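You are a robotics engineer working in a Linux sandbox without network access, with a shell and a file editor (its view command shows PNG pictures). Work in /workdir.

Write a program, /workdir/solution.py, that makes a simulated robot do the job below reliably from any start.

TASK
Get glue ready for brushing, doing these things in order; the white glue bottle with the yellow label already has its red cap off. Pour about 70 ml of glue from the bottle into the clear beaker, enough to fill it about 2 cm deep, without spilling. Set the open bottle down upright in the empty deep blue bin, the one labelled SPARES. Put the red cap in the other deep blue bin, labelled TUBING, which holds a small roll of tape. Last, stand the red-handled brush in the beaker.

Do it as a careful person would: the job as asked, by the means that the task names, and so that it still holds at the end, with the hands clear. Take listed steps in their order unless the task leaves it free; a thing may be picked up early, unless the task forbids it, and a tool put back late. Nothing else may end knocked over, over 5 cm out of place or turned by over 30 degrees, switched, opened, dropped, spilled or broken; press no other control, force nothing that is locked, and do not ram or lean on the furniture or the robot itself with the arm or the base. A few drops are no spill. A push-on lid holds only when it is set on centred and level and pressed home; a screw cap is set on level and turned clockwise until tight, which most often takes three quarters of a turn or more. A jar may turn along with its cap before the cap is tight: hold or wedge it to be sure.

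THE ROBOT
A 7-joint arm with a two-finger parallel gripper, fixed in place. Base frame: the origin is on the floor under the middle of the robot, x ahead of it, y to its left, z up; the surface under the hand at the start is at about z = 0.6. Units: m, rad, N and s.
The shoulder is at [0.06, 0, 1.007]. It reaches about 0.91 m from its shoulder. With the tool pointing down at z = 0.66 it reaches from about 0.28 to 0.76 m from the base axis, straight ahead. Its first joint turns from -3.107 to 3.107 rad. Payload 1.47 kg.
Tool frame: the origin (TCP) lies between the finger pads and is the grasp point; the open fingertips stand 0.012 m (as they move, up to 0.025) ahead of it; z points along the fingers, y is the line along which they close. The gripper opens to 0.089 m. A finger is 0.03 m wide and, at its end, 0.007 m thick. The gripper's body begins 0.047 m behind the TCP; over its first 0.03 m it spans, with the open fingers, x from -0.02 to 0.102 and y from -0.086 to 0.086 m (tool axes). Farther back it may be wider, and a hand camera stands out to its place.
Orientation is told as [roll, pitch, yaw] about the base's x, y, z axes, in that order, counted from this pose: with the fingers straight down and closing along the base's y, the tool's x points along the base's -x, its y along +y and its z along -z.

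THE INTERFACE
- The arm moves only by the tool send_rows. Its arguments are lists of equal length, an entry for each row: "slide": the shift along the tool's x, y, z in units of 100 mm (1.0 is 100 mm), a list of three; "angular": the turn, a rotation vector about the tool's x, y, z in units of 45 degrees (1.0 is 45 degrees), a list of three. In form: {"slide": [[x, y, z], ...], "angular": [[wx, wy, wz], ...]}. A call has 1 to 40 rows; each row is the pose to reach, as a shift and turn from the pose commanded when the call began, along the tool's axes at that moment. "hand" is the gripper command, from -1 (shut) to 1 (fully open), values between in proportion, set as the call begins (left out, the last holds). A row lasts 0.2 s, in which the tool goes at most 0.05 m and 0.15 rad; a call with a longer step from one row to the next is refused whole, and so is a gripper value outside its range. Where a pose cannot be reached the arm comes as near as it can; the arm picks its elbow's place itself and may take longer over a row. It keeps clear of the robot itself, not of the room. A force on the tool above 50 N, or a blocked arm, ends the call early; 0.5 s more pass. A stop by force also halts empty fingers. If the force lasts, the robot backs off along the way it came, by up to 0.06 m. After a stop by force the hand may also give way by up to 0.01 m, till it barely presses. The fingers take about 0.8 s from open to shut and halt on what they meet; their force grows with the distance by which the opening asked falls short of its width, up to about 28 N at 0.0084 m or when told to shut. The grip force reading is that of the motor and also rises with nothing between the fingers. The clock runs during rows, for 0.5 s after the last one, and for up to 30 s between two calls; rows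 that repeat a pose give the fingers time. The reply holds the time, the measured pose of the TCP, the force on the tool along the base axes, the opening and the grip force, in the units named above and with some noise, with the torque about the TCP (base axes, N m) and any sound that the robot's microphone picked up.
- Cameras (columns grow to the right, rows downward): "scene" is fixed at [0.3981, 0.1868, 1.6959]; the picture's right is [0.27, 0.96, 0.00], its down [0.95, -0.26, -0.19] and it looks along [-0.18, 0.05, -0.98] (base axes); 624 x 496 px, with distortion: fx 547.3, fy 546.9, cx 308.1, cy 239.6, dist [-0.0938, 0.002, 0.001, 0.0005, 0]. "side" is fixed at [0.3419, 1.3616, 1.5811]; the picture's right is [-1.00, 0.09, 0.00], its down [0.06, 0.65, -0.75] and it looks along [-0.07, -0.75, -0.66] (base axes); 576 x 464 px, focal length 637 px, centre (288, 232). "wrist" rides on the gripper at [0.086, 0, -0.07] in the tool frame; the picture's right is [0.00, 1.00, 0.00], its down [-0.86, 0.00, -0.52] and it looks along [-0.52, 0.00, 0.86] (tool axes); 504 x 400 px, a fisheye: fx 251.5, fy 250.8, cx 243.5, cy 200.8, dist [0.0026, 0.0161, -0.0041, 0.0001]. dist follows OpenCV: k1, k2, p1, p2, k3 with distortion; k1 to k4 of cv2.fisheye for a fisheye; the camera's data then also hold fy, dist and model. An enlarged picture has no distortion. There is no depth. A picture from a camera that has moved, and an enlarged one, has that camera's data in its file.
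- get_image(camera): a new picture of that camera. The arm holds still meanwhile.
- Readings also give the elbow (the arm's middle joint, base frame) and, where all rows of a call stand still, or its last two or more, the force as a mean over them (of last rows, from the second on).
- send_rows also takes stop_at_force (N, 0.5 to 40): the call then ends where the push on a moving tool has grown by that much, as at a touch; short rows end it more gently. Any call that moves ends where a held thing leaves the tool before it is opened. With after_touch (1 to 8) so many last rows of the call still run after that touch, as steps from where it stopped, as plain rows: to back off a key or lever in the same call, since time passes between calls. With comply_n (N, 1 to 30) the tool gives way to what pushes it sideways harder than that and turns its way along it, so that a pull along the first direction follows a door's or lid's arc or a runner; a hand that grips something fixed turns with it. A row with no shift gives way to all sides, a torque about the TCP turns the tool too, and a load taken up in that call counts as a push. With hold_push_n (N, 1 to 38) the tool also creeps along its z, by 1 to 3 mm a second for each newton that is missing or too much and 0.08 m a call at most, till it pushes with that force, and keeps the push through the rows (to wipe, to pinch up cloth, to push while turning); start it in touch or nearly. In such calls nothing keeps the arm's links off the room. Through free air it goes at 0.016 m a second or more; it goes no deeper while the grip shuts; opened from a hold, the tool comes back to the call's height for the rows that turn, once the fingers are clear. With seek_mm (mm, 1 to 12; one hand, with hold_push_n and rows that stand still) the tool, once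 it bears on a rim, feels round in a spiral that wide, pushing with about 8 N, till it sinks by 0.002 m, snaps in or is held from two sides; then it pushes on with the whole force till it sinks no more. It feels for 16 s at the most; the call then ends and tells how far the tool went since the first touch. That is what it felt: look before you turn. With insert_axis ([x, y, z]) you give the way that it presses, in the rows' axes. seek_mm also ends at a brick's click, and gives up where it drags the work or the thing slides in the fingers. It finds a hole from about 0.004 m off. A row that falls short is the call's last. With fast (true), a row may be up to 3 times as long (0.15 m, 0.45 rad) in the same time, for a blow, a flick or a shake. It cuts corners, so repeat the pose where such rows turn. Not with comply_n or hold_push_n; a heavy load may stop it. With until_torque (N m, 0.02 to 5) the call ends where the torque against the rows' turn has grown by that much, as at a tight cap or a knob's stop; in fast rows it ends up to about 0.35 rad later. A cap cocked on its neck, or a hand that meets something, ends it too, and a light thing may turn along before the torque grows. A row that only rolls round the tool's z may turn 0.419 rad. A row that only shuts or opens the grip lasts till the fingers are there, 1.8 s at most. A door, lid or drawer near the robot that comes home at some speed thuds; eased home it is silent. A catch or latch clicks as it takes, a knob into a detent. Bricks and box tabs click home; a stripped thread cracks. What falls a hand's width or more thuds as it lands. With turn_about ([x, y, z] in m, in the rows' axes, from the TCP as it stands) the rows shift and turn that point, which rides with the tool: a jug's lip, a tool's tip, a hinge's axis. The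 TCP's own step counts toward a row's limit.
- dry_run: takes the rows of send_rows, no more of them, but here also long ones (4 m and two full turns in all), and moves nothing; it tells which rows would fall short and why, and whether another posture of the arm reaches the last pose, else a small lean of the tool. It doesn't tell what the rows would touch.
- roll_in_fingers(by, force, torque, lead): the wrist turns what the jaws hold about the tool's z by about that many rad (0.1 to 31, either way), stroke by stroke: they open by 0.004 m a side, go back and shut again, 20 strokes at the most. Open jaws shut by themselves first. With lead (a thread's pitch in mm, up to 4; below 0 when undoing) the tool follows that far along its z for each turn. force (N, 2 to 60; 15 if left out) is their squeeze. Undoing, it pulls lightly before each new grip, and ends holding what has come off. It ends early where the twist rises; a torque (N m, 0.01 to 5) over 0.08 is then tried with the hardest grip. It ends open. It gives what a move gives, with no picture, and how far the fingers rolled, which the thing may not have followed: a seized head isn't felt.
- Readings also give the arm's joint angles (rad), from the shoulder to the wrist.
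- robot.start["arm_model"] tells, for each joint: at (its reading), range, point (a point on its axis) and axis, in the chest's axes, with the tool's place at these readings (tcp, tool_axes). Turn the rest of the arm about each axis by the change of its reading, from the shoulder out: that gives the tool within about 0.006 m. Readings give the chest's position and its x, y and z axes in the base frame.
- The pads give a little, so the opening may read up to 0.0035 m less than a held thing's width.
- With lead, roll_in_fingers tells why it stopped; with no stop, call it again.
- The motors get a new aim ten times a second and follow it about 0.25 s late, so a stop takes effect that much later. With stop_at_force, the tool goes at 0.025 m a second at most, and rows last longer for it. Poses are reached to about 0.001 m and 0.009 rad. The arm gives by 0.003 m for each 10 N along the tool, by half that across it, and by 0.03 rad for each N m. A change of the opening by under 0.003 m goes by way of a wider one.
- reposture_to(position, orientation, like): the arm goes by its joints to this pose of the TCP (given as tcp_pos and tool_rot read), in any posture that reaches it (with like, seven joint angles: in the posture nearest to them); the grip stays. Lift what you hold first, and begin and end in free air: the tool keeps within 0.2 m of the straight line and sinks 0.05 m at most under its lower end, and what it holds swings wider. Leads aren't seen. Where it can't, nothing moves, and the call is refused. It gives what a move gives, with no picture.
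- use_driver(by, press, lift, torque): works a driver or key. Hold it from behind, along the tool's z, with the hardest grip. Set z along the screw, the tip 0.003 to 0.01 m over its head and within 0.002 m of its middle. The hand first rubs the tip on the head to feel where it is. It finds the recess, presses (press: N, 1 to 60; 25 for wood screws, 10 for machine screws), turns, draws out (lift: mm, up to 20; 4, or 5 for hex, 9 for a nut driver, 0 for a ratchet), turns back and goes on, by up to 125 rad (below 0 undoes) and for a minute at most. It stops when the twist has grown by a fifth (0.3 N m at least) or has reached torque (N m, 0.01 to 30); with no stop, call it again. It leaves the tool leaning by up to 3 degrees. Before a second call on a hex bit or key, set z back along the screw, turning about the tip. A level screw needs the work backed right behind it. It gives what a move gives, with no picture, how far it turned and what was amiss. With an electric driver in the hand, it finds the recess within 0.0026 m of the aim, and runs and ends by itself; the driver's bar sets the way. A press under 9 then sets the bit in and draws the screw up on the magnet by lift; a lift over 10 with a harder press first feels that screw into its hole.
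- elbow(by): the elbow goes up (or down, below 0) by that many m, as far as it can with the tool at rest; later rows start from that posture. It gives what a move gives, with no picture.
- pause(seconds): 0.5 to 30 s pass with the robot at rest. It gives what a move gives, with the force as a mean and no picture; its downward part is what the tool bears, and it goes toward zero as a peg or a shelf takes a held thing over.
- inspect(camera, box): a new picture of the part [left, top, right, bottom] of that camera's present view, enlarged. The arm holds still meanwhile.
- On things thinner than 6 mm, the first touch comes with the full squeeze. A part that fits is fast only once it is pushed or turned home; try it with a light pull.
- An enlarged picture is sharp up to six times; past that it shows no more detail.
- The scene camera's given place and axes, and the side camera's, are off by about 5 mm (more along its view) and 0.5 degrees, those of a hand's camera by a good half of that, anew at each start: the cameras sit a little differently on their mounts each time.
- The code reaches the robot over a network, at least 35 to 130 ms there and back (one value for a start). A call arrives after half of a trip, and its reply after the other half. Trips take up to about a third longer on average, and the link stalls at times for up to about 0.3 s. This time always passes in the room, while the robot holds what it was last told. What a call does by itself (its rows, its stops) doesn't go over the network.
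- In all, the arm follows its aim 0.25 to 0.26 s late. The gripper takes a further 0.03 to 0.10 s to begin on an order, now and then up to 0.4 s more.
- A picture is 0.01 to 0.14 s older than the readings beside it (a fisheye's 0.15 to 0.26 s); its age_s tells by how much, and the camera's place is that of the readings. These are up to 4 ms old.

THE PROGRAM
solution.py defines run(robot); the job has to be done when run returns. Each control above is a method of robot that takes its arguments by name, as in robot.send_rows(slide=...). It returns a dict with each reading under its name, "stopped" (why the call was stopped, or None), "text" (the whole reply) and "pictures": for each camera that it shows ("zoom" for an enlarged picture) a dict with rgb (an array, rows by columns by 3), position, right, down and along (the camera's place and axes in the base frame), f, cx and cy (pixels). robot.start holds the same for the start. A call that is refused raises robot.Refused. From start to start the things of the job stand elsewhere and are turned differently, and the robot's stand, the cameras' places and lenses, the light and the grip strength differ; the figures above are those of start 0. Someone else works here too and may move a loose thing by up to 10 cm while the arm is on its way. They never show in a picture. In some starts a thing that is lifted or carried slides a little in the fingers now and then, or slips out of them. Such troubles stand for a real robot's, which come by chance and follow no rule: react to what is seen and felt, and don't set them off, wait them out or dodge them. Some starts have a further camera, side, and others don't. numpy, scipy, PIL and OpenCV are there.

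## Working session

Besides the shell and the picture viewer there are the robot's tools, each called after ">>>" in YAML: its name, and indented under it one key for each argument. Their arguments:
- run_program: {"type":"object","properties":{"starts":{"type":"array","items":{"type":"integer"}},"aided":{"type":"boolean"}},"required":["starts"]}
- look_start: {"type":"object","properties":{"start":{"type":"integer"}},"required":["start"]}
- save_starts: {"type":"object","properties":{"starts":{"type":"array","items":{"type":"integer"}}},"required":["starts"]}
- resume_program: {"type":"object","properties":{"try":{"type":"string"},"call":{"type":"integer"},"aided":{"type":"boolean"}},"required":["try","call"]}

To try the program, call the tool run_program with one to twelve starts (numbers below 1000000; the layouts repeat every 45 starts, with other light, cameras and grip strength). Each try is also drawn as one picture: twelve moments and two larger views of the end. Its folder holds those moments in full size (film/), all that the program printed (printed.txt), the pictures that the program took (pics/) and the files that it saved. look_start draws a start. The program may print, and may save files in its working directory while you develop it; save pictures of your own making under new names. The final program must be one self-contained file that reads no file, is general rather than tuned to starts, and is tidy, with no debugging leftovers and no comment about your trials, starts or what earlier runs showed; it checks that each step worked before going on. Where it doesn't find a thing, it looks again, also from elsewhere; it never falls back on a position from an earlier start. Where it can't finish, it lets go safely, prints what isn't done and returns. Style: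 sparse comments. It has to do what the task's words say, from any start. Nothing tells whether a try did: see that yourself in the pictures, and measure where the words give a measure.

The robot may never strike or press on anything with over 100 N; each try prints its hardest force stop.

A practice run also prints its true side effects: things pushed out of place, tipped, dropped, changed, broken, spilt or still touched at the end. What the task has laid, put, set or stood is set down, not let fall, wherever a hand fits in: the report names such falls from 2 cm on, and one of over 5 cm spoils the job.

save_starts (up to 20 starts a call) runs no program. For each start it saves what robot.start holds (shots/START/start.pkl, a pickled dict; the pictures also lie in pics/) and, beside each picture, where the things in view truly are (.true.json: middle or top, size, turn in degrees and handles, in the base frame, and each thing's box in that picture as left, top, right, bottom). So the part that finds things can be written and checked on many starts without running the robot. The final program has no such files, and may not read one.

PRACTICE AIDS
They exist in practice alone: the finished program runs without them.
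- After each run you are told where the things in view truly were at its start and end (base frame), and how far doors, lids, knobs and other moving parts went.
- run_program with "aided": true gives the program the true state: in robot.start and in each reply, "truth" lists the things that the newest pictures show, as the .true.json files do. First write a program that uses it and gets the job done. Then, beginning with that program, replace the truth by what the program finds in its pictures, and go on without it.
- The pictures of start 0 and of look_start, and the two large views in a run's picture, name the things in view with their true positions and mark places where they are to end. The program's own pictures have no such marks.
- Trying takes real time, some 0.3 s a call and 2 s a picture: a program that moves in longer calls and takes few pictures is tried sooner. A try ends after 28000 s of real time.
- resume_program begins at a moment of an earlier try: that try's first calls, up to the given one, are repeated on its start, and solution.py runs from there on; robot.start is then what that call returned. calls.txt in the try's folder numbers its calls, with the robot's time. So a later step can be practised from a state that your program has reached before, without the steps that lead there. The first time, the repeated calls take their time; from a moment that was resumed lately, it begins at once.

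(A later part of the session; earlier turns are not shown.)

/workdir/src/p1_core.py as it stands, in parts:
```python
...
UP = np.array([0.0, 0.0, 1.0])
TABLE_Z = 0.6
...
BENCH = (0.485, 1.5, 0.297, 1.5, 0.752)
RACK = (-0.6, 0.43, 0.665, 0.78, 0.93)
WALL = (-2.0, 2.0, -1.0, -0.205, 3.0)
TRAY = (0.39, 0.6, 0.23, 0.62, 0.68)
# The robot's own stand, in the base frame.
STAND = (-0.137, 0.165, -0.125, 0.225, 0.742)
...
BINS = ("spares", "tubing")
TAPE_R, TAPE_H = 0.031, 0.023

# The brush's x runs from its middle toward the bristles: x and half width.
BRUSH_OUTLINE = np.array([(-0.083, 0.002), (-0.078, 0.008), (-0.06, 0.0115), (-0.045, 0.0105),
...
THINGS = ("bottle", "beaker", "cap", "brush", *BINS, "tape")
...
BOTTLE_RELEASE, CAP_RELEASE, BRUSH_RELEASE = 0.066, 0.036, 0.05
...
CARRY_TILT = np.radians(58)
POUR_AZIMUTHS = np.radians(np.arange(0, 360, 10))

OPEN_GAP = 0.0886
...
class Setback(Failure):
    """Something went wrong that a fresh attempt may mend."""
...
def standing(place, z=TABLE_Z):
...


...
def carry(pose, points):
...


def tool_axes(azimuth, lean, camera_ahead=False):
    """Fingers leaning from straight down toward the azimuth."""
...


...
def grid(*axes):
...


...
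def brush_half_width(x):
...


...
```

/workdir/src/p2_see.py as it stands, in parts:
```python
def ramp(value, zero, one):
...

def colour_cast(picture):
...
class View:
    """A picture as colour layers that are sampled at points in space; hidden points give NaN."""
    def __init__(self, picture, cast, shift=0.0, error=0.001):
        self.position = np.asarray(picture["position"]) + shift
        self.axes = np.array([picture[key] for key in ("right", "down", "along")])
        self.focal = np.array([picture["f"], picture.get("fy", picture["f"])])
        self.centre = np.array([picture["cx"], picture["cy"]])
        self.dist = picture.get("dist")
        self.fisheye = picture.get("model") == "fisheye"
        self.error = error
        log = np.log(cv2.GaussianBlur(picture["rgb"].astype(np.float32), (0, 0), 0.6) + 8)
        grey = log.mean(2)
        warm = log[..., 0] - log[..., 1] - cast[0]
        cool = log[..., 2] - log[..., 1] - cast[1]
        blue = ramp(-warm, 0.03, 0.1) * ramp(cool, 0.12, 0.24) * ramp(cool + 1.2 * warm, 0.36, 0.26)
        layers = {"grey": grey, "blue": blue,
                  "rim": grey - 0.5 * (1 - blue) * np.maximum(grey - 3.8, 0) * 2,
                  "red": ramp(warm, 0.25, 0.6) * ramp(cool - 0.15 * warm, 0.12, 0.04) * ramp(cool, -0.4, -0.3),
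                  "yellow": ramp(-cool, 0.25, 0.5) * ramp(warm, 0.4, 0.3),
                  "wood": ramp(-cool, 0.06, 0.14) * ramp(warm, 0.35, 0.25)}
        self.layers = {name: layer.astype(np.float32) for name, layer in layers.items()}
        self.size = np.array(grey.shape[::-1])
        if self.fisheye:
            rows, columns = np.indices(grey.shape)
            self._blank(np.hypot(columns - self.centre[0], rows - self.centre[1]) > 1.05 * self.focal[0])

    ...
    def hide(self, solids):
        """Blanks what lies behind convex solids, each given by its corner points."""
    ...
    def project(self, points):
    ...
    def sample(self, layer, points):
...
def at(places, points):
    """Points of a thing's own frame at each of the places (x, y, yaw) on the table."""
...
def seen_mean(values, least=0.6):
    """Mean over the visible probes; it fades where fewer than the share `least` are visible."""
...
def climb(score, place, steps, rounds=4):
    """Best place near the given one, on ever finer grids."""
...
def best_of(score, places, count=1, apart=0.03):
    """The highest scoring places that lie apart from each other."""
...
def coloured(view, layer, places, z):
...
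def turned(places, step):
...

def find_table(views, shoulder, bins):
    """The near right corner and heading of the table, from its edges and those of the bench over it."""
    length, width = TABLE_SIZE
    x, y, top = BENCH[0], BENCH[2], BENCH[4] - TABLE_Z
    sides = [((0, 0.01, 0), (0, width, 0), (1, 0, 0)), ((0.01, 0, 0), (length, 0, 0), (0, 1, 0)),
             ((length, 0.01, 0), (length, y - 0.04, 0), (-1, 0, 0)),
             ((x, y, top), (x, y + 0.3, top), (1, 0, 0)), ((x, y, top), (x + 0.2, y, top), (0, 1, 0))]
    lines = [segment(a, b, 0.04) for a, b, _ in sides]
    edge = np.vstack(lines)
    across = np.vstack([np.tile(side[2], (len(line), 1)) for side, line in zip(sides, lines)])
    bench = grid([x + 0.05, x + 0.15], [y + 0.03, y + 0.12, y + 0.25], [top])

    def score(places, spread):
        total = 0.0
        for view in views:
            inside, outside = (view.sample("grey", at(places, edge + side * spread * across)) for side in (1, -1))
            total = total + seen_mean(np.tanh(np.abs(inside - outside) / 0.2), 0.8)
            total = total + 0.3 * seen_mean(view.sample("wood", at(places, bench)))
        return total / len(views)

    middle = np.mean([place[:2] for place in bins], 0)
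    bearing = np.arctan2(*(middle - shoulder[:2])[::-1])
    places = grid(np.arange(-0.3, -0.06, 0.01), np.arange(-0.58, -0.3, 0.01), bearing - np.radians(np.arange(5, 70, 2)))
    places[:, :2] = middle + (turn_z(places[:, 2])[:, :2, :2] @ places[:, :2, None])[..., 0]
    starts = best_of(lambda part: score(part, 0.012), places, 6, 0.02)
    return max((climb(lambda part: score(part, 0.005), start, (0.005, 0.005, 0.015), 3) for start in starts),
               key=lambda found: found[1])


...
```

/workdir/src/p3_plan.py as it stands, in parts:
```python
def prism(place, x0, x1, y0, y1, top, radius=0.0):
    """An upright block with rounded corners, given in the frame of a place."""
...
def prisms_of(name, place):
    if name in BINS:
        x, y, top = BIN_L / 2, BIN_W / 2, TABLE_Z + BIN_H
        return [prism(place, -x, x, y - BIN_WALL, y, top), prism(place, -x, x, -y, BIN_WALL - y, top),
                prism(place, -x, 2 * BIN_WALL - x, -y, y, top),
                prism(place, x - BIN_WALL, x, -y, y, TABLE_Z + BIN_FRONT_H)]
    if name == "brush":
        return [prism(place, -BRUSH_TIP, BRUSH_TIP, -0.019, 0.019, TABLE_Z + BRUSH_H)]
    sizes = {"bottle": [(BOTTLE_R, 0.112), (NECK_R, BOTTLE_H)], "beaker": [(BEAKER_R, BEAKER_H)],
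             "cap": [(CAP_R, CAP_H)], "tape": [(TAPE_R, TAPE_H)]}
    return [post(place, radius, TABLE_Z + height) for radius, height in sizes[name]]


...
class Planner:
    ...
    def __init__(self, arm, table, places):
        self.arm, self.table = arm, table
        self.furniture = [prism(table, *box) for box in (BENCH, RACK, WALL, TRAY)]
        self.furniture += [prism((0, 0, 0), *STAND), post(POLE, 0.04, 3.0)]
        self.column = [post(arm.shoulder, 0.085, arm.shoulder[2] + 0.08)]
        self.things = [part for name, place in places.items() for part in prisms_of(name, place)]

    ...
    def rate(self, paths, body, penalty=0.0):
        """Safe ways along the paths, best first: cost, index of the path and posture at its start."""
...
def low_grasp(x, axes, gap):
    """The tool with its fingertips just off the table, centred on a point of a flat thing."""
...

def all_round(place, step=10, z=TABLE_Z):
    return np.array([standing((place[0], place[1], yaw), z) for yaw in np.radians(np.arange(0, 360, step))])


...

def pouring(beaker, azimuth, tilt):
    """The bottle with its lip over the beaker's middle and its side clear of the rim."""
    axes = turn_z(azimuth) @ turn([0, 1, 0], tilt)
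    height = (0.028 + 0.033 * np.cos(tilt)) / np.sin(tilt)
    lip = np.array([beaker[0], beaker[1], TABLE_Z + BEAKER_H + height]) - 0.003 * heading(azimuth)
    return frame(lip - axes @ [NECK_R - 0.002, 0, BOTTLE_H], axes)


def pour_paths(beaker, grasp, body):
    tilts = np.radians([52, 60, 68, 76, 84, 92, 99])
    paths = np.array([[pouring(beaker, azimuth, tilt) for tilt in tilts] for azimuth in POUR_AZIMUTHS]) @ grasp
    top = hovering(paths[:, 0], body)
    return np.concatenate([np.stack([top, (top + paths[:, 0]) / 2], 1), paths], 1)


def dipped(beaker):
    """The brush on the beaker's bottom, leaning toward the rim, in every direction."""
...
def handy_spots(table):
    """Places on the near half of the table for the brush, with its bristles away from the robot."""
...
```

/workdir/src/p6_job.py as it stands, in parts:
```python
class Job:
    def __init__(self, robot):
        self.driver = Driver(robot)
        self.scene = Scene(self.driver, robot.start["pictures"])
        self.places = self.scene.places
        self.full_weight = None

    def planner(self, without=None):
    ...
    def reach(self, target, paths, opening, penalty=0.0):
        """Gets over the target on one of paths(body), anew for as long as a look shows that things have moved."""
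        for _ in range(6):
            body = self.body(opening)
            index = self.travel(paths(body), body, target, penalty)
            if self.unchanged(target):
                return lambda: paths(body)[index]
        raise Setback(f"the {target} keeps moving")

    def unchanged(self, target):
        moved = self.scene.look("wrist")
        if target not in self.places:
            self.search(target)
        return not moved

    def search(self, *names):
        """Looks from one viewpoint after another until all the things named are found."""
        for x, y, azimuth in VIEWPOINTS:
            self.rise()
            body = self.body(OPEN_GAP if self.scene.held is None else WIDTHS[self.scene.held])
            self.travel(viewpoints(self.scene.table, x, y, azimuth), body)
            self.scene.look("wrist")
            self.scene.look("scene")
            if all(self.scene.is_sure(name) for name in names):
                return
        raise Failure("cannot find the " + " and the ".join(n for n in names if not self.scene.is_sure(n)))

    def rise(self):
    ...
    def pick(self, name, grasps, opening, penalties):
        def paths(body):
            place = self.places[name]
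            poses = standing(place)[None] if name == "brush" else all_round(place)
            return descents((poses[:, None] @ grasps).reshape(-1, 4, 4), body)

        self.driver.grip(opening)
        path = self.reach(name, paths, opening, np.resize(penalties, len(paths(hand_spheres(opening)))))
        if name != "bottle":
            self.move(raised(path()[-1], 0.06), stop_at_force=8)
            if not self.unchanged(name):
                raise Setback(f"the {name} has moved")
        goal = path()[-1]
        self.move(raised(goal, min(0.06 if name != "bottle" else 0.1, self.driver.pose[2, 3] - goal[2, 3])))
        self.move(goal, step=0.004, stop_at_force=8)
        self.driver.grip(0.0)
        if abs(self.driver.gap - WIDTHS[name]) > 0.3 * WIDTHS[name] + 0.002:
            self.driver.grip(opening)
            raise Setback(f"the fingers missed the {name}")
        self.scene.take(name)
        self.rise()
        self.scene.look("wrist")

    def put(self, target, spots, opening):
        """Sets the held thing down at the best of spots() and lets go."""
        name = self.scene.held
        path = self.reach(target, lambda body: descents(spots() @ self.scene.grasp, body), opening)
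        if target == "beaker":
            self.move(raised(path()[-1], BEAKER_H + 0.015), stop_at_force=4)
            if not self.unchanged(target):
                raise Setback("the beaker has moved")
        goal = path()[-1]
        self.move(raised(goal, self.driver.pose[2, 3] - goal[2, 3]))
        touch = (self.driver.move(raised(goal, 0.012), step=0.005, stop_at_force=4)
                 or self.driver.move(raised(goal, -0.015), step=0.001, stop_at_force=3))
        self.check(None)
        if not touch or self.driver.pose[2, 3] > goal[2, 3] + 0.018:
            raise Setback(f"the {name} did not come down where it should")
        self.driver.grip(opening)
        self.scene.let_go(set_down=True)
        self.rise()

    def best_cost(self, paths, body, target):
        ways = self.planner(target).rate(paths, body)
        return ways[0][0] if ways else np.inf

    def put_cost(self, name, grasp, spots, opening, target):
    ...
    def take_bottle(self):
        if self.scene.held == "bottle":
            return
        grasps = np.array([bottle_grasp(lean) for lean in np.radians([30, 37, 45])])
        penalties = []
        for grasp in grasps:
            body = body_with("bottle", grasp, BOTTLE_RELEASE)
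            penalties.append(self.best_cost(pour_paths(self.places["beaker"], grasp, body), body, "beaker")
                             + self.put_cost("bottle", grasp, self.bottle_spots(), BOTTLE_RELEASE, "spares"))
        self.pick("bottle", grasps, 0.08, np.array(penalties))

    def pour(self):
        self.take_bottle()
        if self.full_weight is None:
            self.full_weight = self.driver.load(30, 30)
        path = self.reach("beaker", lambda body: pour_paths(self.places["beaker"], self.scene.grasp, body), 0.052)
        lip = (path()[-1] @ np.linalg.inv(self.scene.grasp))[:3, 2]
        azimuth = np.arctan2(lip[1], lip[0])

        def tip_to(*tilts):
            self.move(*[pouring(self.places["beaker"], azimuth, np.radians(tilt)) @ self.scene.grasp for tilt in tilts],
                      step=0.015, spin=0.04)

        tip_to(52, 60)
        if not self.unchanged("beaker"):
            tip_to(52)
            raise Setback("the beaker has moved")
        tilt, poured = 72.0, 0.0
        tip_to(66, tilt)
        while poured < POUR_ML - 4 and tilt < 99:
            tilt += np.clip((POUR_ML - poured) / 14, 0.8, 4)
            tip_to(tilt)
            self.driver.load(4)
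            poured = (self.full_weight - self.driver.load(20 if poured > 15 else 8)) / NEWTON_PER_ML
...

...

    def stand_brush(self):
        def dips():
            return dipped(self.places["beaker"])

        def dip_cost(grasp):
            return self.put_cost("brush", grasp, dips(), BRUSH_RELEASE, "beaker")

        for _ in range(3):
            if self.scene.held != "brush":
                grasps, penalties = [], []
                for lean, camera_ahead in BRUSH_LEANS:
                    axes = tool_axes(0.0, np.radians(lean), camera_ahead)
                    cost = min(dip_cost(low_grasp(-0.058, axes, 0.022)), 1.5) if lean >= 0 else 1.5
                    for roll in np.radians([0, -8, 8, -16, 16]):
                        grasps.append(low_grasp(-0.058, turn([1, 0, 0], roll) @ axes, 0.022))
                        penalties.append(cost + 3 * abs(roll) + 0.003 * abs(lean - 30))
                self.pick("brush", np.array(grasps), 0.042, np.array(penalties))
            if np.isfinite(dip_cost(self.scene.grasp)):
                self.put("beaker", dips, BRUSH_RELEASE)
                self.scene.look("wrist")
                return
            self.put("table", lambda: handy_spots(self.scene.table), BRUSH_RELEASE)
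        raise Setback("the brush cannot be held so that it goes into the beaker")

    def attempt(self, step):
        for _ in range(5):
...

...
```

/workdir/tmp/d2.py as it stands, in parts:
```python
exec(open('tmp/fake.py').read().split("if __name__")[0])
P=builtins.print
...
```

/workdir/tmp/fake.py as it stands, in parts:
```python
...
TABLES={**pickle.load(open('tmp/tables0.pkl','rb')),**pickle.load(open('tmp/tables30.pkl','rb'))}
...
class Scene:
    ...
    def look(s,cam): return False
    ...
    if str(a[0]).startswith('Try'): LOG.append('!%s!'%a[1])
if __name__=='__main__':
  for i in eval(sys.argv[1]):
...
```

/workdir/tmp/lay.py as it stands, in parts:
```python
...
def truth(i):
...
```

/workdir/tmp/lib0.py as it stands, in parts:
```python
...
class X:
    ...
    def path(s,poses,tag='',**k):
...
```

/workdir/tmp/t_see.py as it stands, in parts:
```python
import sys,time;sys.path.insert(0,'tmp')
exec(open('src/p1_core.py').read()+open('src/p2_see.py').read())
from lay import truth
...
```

View /workdir/tmp/m.png

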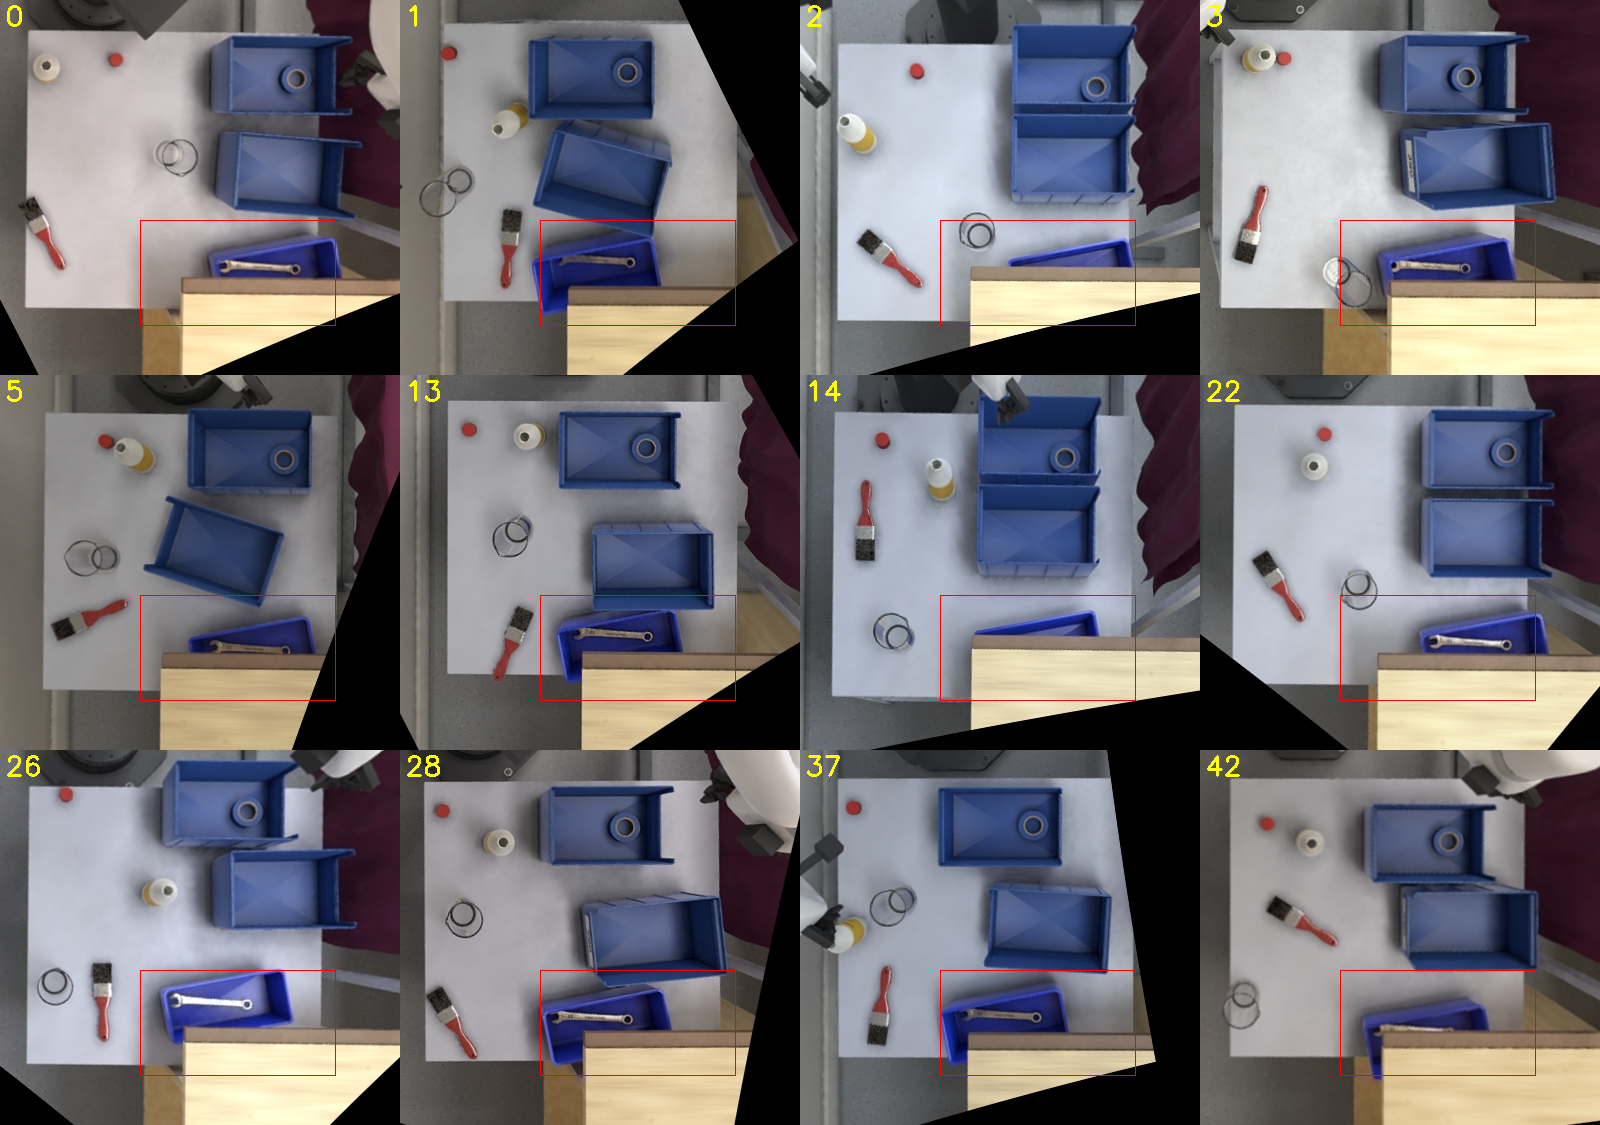

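```bash
cd /workdir; export OMP_NUM_THREADS=1 OPENBLAS_NUM_THREADS=1; python - <<'EOF'
import re
def sub(f,a,b,c=1):
    s=open(f).read();assert a in s,(f,a);open(f,'w').write(s.replace(a,b,c))
sub('src/p1_core.py','TRAY = (0.39, 0.6, 0.23, 0.62, 0.68)\n','')
sub('src/p1_core.py','TAPE_R, TAPE_H = 0.031, 0.023\n','TAPE_R, TAPE_H = 0.031, 0.023\nTRAY_L, TRAY_W, TRAY_H = 0.24, 0.105, 0.075\n')
sub('src/p1_core.py','POUR_AZIMUTHS = np.radians(np.arange(0, 360, 10))\n','')
sub('src/p3_plan.py','(BENCH, RACK, WALL, TRAY)','(BENCH, RACK, WALL)')
sub('src/p3_plan.py','''    sizes = {''','''    if name == "tray":
        return [prism(place, -TRAY_L / 2, TRAY_L / 2, -TRAY_W / 2, TRAY_W / 2, TABLE_Z + TRAY_H, 0.008)]
    sizes = {''')
sub('src/p3_plan.py','def pouring(beaker, azimuth, tilt):','def pouring(beaker, azimuth, extra_height, tilt):')
sub('src/p3_plan.py','height = (0.028 + 0.033 * np.cos(tilt)) / np.sin(tilt)','height = (0.028 + 0.033 * np.cos(tilt)) / np.sin(tilt) + extra_height')
sub('src/p3_plan.py','''pouring(beaker, azimuth, tilt) for tilt in tilts] for azimuth in POUR_AZIMUTHS])''','''pouring(beaker, *stance, tilt) for tilt in tilts] for stance in POUR_STANCES])''')
sub('src/p3_plan.py','def pouring(','''POUR_STANCES = grid(np.radians(np.arange(0, 360, 12)), [0.0, 0.02, 0.045, 0.075])
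POUR_PENALTIES = 8 * POUR_STANCES[:, 1]


def pouring(''')
sub('src/p2_see.py','''                  "yellow":''','''                  "violet": ramp(cool, 0.3, 0.45) * ramp(cool + 1.2 * warm, 0.35, 0.5) * ramp(warm, 0.4, 0.3),
                  "yellow":''')
sub('src/p2_see.py','def find_table(','''def find_tray(view, area):
    def share(places, margin):
        x, y = TRAY_L / 2 + margin, TRAY_W / 2 + margin
        outline = np.vstack([grid(np.linspace(-x, x, 8), [-y, y], [0.0]), grid([-x, x], [-y / 2, 0, y / 2], [0.0])])
        return np.minimum(*(view.sample("violet", at(places, outline + UP * z)) for z in (0.01, TRAY_H)))

    def score(places):
        return seen_mean(share(places, -0.01), 0.3) - 2 * seen_mean(share(places, 0.01), 0.3)

    places = area(0.01)
    places = places[~(view.sample("violet", at(places, UP[None] * 0.05))[:, 0] < 0.4)]
    places = turned(places, 12)
    return climb(score, best_of(score, places[places[:, 2] < 3.1])[0], (0.005, 0.005, 0.1), 3) if len(places) else (None, 0.0)


def find_table(''')
s=open('src/p6_job.py').read()
a=s.index('    def stand_brush');b=s.index('    def attempt')
s=s[:a]+'''    def stand_brush(self):
        def dips():
            return dipped(self.places["beaker"])

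        def dip_cost(grasp):
            return self.put_cost("brush", grasp, dips(), BRUSH_RELEASE, "beaker")

        for _ in range(3):
            fit_to_dip = True
            if self.scene.held != "brush":
                direct, awkward, awkwardness = brush_grasps()
                penalties = [dip_cost(grasp) + 0.2 * abs(grasp[0, 2] - 0.45) for grasp in direct]
                chosen = self.pick("brush", np.concatenate([direct, awkward]), 0.06, np.append(penalties, 1.2 + awkwardness))
                fit_to_dip = chosen < len(direct)
            if fit_to_dip and np.isfinite(dip_cost(self.scene.grasp)):
                self.put("beaker", dips, BRUSH_RELEASE)
                self.scene.look("wrist")
                return
            self.put("table", lambda: handy_spots(self.scene.table), 0.06)
        raise Setback("the brush cannot be held so that it goes into the beaker")

'''+s[b:]
s=s.replace('''                return lambda: paths(body)[index]''','''                return index, lambda: paths(body)[index]''')
s=s.replace("path = self.reach(name,","index, path = self.reach(name,").replace('''        path = self.reach(target''','''        _, path = self.reach(target''')
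s=s.replace('''        self.rise()
        self.scene.look("wrist")

    def put''','''        self.rise()
        self.scene.look("wrist")
        return index % len(grasps)

    def put''')
s=s.replace('''        path = self.reach("beaker", lambda body: pour_paths(self.places["beaker"], self.scene.grasp, body), 0.052)
        lip = (path()[-1] @ np.linalg.inv(self.scene.grasp))[:3, 2]
        azimuth = np.arctan2(lip[1], lip[0])
''','''        index, _ = self.reach("beaker", lambda body: pour_paths(self.places["beaker"], self.scene.grasp, body), 0.052,
                              POUR_PENALTIES)
''').replace('pouring(self.places["beaker"], azimuth, np','pouring(self.places["beaker"], *POUR_STANCES[index], np')
s=s.replace('''    def best_cost(self, paths, body, target):
        ways = self.planner(target).rate(paths, body)''','''    def best_cost(self, paths, body, target, penalty=0.0):
        ways = self.planner(target).rate(paths, body, penalty)''').replace('grasp, body), body, "beaker")','grasp, body), body, "beaker", POUR_PENALTIES)')
s=s.replace('''        if target not in self.places:''','''        if target in THINGS and target not in self.places:''')
open('src/p6_job.py','w').write(s)
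sub('src/p3_plan.py','def all_round(','''def brush_grasps():
    """Grasps that suit standing the brush up, others that only serve to bring it nearer, and their awkwardness."""
    direct = [low_grasp(-0.058, tool_axes(0.0, np.radians(lean), camera_ahead), 0.022)
              for lean, camera_ahead in [(55, True), (42, True), (30, True), (18, True), (5, True), (8, False)]]
    options = grid([-0.058, 0.027], [0, np.pi], np.radians([0, -15, 15, -30, 30]), np.radians([0, 15, 30, 45]))
    awkward = [low_grasp(x, tool_axes(side + skew, lean, True), 2 * brush_half_width(x)) for x, side, skew, lean in options]
    return np.array(direct), np.array(awkward), 0.8 * np.abs(options[:, 2]) + 0.2 * options[:, 3] + 0.1 * (options[:, 0] > 0)


def all_round(''')
s=open('src/p1_core.py').read()
s=re.sub(r'BRUSH_LEANS = .*?\]\n','',s,flags=re.S,count=1)
open('src/p1_core.py','w').write(s)
EOF
grep -n "BRUSH_LEANS\|VIEWPOINTS" -A1 src/p1_core.py
cat > tmp/d3.py <<'EOF'
exec(open('tmp/fake.py').read().split("if __name__")[0])
P=builtins.print
ims=[];trays={}
for i in range(45):
    st,T=truth(i);TAB=TABLES[i]
    v=View(st['pictures']['scene'],colour_cast(st['pictures']['scene']))
    v.hide([carry(standing(TAB,0),grid([BENCH[0],1.2],[BENCH[2],1.2],[BENCH[4]-.035,BENCH[4]]))])
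    def area(step): return carry(standing(TAB,0),grid(np.arange(0,.6,step),np.arange(0,.62,step),[0.]))
    pl,sc=find_tray(v,area);trays[i]=pl
    g=grid(np.arange(0.3,0.7,0.002),np.arange(0.15,0.75,0.002),[0.075])
    px=v.project(carry(standing(TAB),g)).reshape(200,300,2).astype(np.float32)
    im=cv2.remap(st['pictures']['scene']['rgb'],px,None,cv2.INTER_LINEAR)
    c=carry(np.linalg.inv(standing(TAB))@standing(pl),np.array([[1,1,0],[1,-1,0],[-1,-1,0],[-1,1,0]])*[.12,.0525,0])
    cv2.polylines(im,[((c[:,1::-1]-[.15,.3])/.002).astype(np.int32)],True,(255,0,0),1)
    cv2.putText(im,'%d %.2f'%(i,sc),(5,20),0,0.6,(255,255,0),2)
    ims.append(im)
pickle.dump(trays,open('tmp/trays.pkl','wb'))
n=5;im=np.vstack([np.hstack(ims[k:k+n]) for k in range(0,len(ims),n)])
cv2.imwrite('tmp/m.png',im[...,::-1])
EOF
python tmp/d3.py
```

```text
43:VIEWPOINTS = [(0.25, 0.45, 0.6), (0.33, 0.17, 0.0), (0.45, 0.17, 0.0), (0.2, 0.17, -1.2), (0.3, 0.2, 1.6), (0.3, 0.45, 2.0)]
44-POUR_ML, NEWTON_PER_ML = 70.0, 0.0101
```

View /workdir/tmp/m.png

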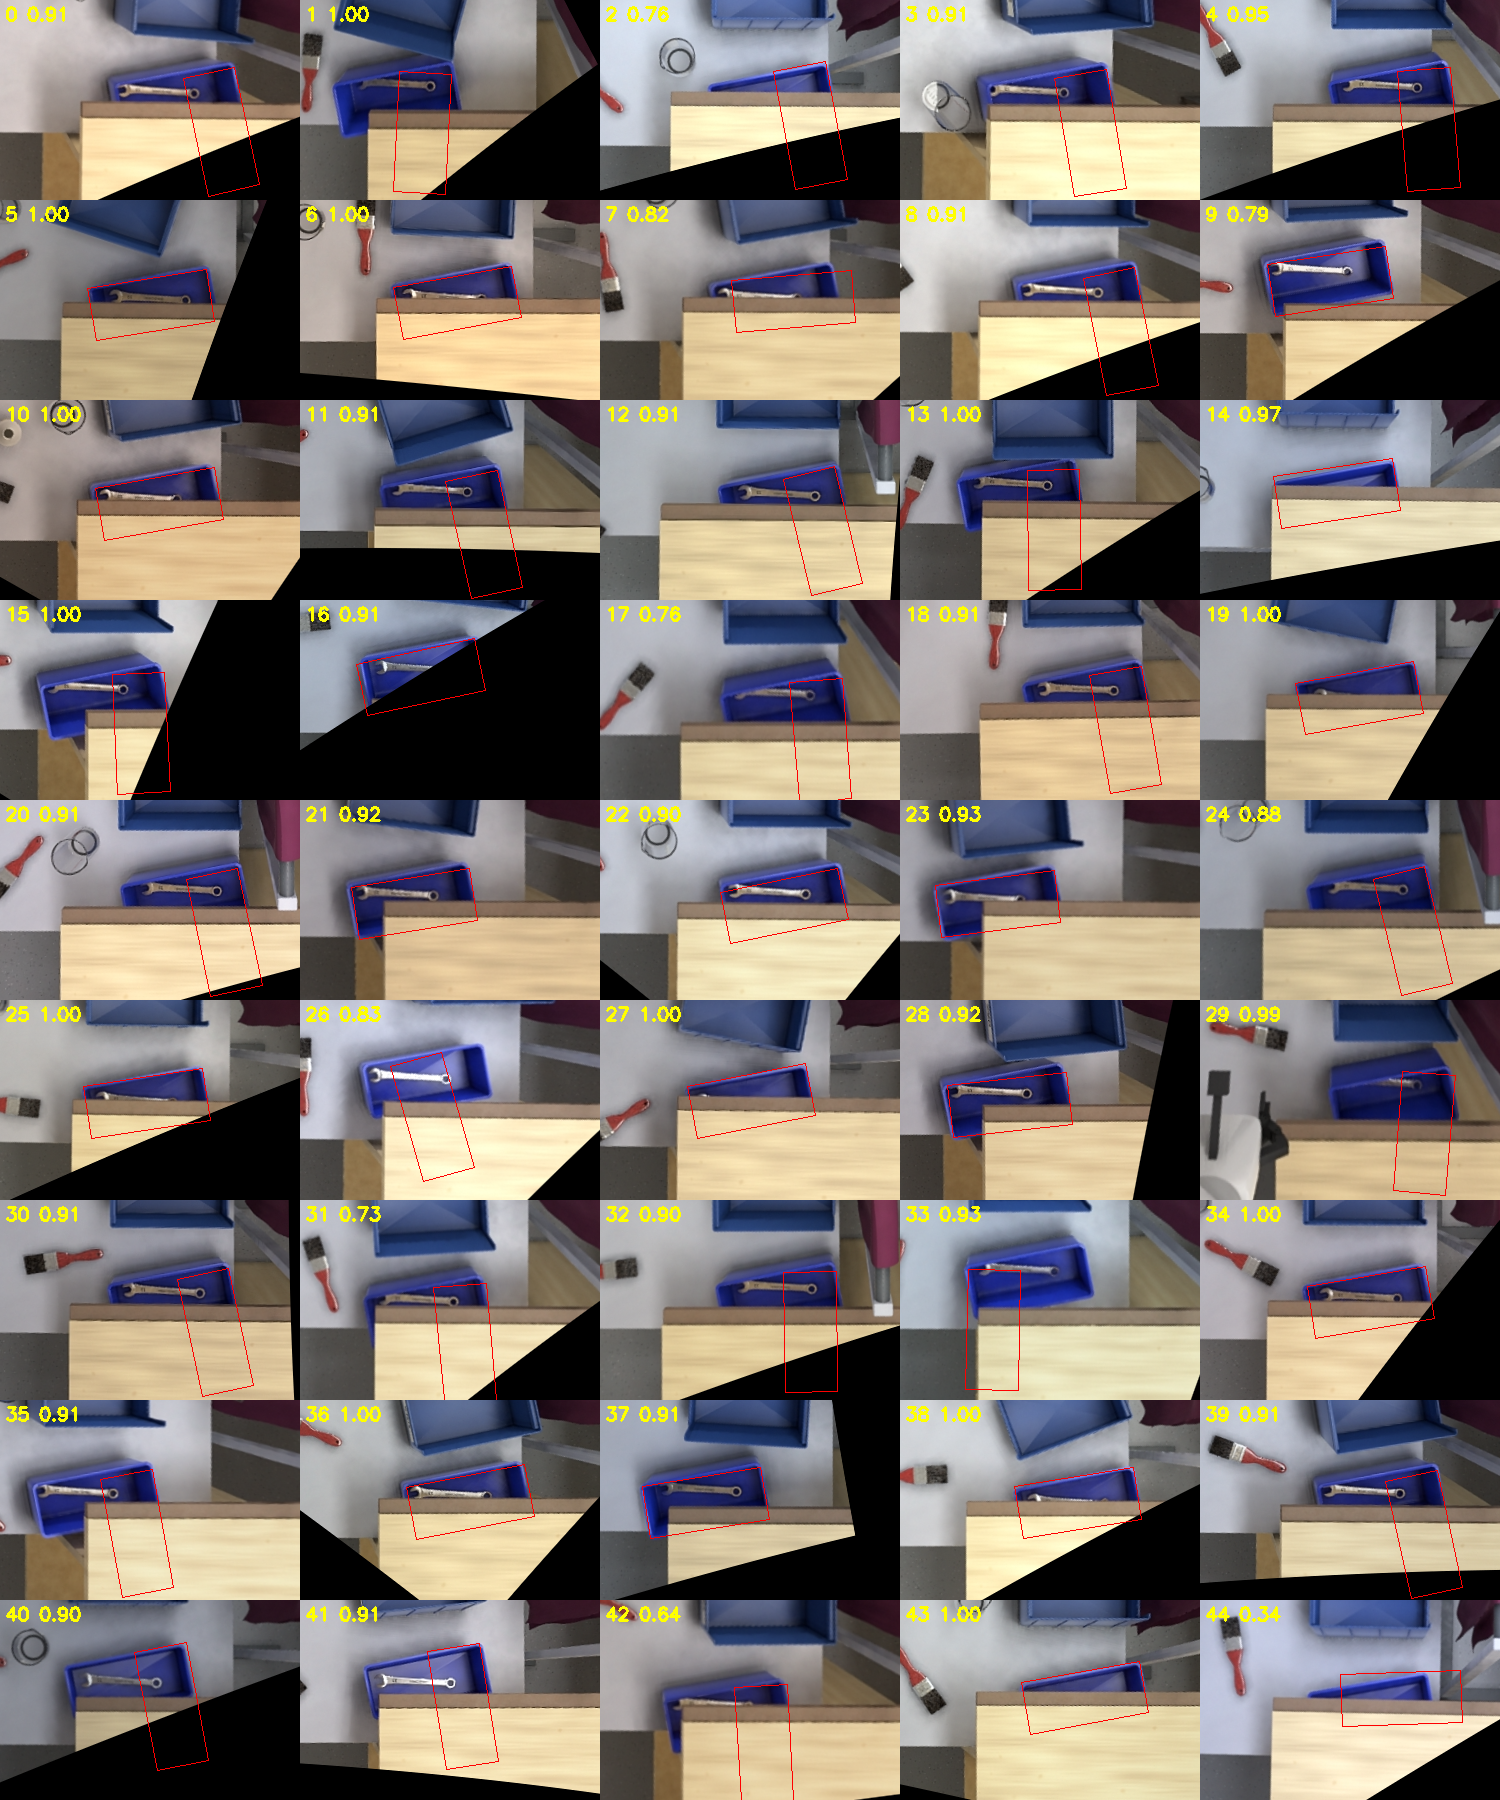

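```bash
cd /workdir; export OMP_NUM_THREADS=1 OPENBLAS_NUM_THREADS=1; python - <<'EOF'
s=open('src/p2_see.py').read()
a=s.index('def find_tray');b=s.index('def find_table')
s=s[:a]+'''def find_tray(view, area):
    probes = grid(np.linspace(-0.48, 0.48, 13) * TRAY_L, np.linspace(-0.46, 0.46, 7) * TRAY_W, [0.0])

    def score(places):
        violet = np.fmin(*(view.sample("violet", at(places, probes + UP * z)) for z in (0.02, TRAY_H)))
        return 5 * seen_mean(violet - 0.25, 1.0)

    places = coloured(view, "violet", area(0.015), 0.05)
    if not len(places):
        return None, 0.0
    return climb(score, best_of(score, turned(places, 10))[0], (0.015, 0.015, 0.1))


'''+s[b:]
open('src/p2_see.py','w').write(s)
s=open('src/p1_core.py').read()
open('src/p1_core.py','w').write(s.replace("0.24, 0.105, 0.075","0.245, 0.11, 0.075"))
EOF
python tmp/d3.py
```

```text
(no output)
```

View /workdir/tmp/m.png

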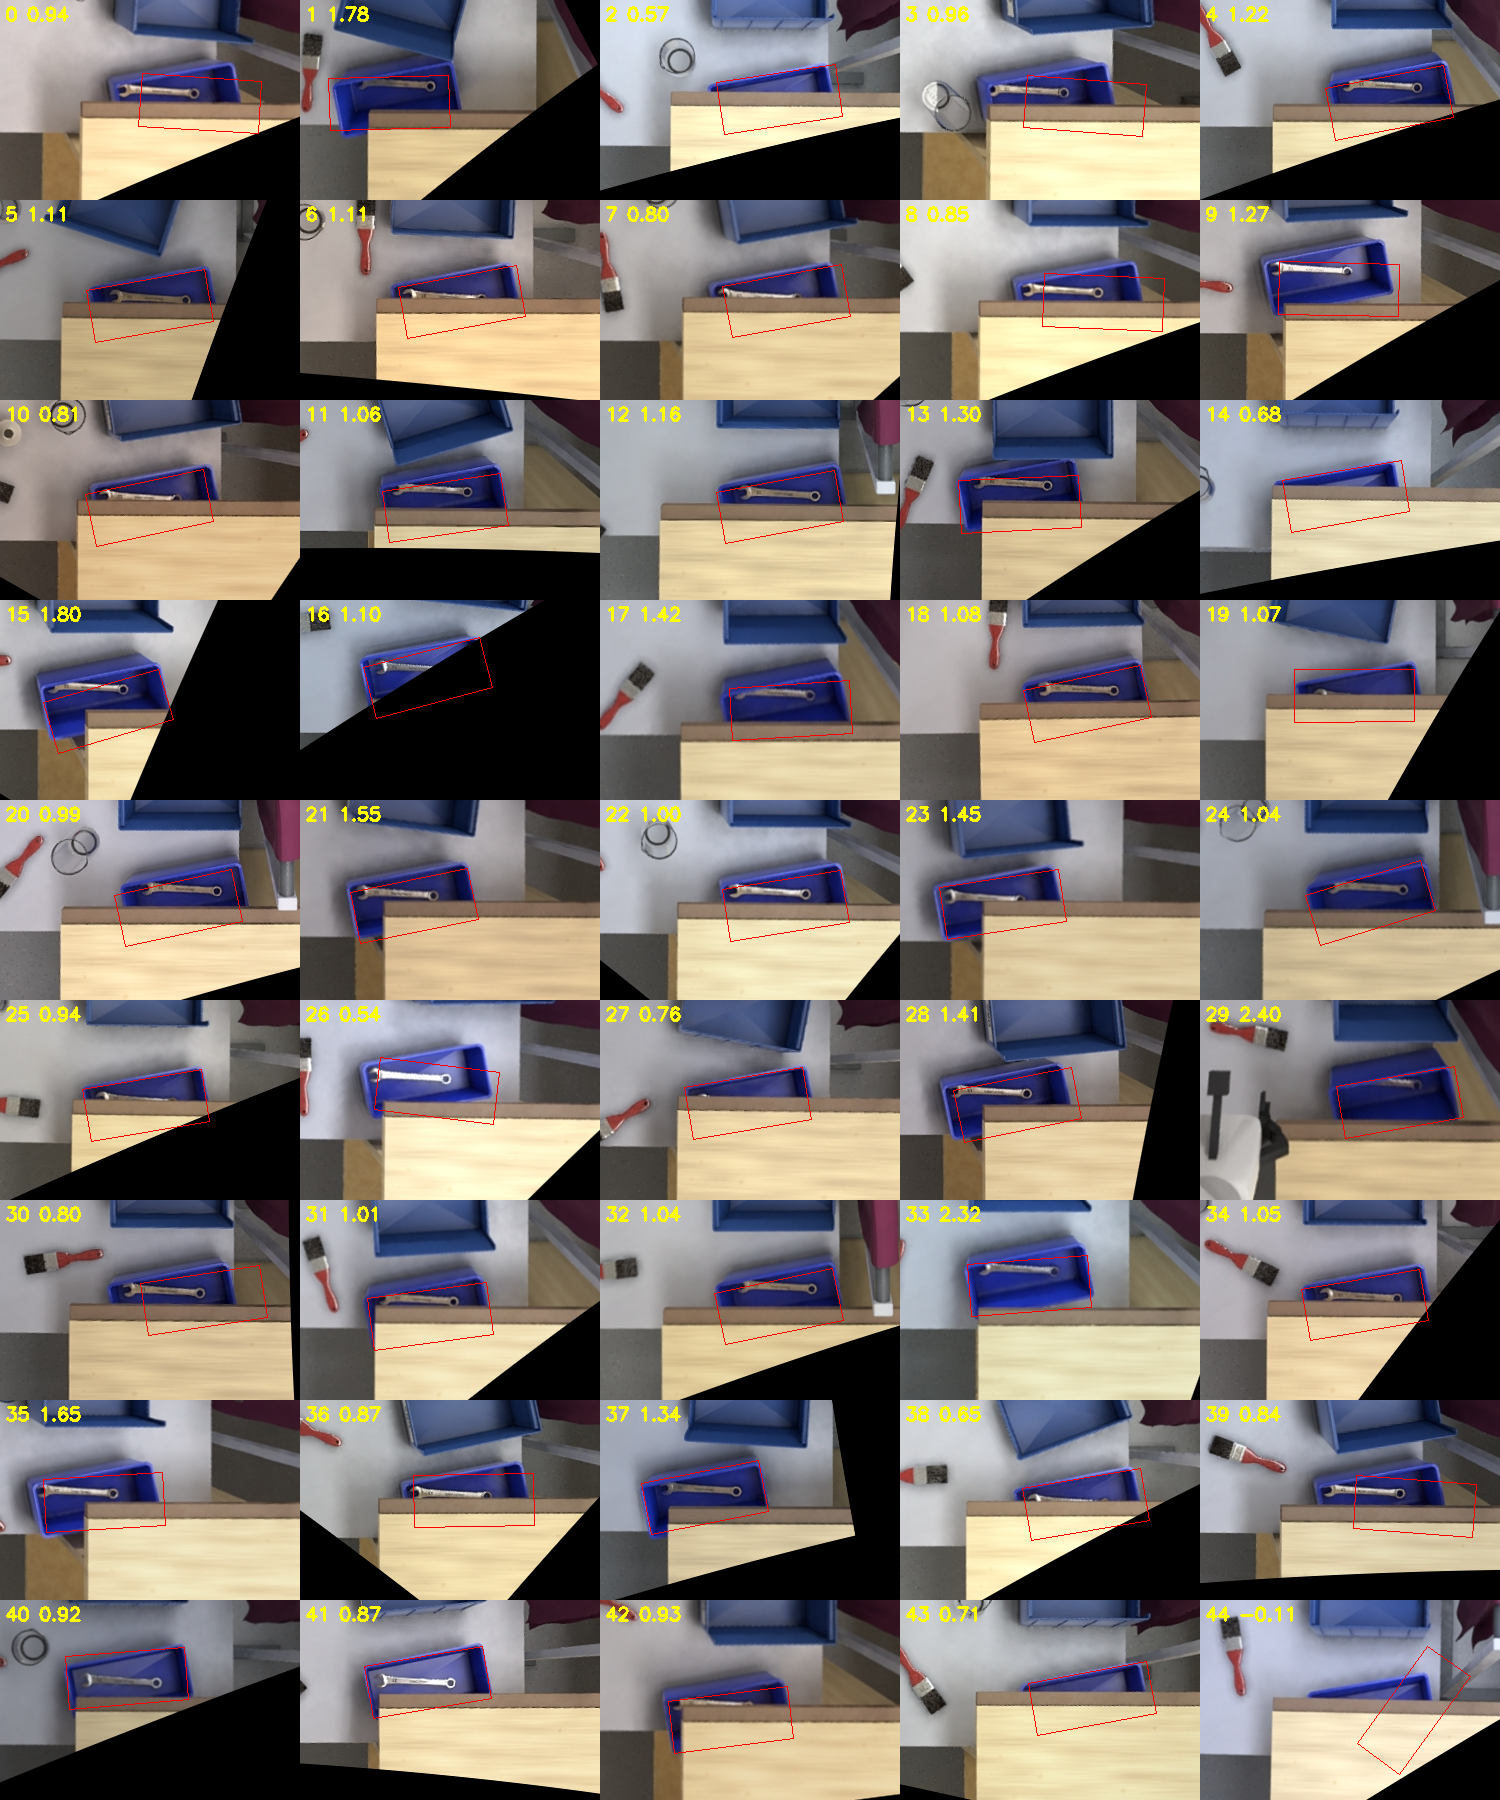

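```bash
cd /workdir; export OMP_NUM_THREADS=1 OPENBLAS_NUM_THREADS=1; cat > tmp/d4.py <<'EOF'
exec(open('tmp/fake.py').read().split("if __name__")[0])
ims=[]
for i in [0,3,8,26,30,44,17,1,42,9]:
    st,T=truth(i);TAB=TABLES[i];p=st['pictures']['scene'];cast=colour_cast(p)
    v=View(p,cast)
    g=grid(np.arange(0.3,0.7,0.002),np.arange(0.15,0.75,0.002),[0.075])
    px=v.project(carry(standing(TAB),g)).reshape(200,300,2).astype(np.float32)
    f=lambda a:cv2.remap(a,px,None,cv2.INTER_LINEAR)
    log=np.log(cv2.GaussianBlur(p['rgb'].astype(np.float32),(0,0),0.6)+8)
    warm=log[...,0]-log[...,1]-cast[0];cool=log[...,2]-log[...,1]-cast[1]
    G=lambda a:np.repeat(np.clip(f(a.astype(np.float32))*255,0,255).astype(np.uint8)[...,None],3,2)
    ims.append(np.hstack([f(p['rgb']),G(v.layers['violet']),G(cool),G(warm+.5),G(v.layers['blue'])]))
cv2.imwrite('tmp/m.png',np.vstack(ims)[...,::-1])
EOF
python tmp/d4.py
```

```text
(no output)
```

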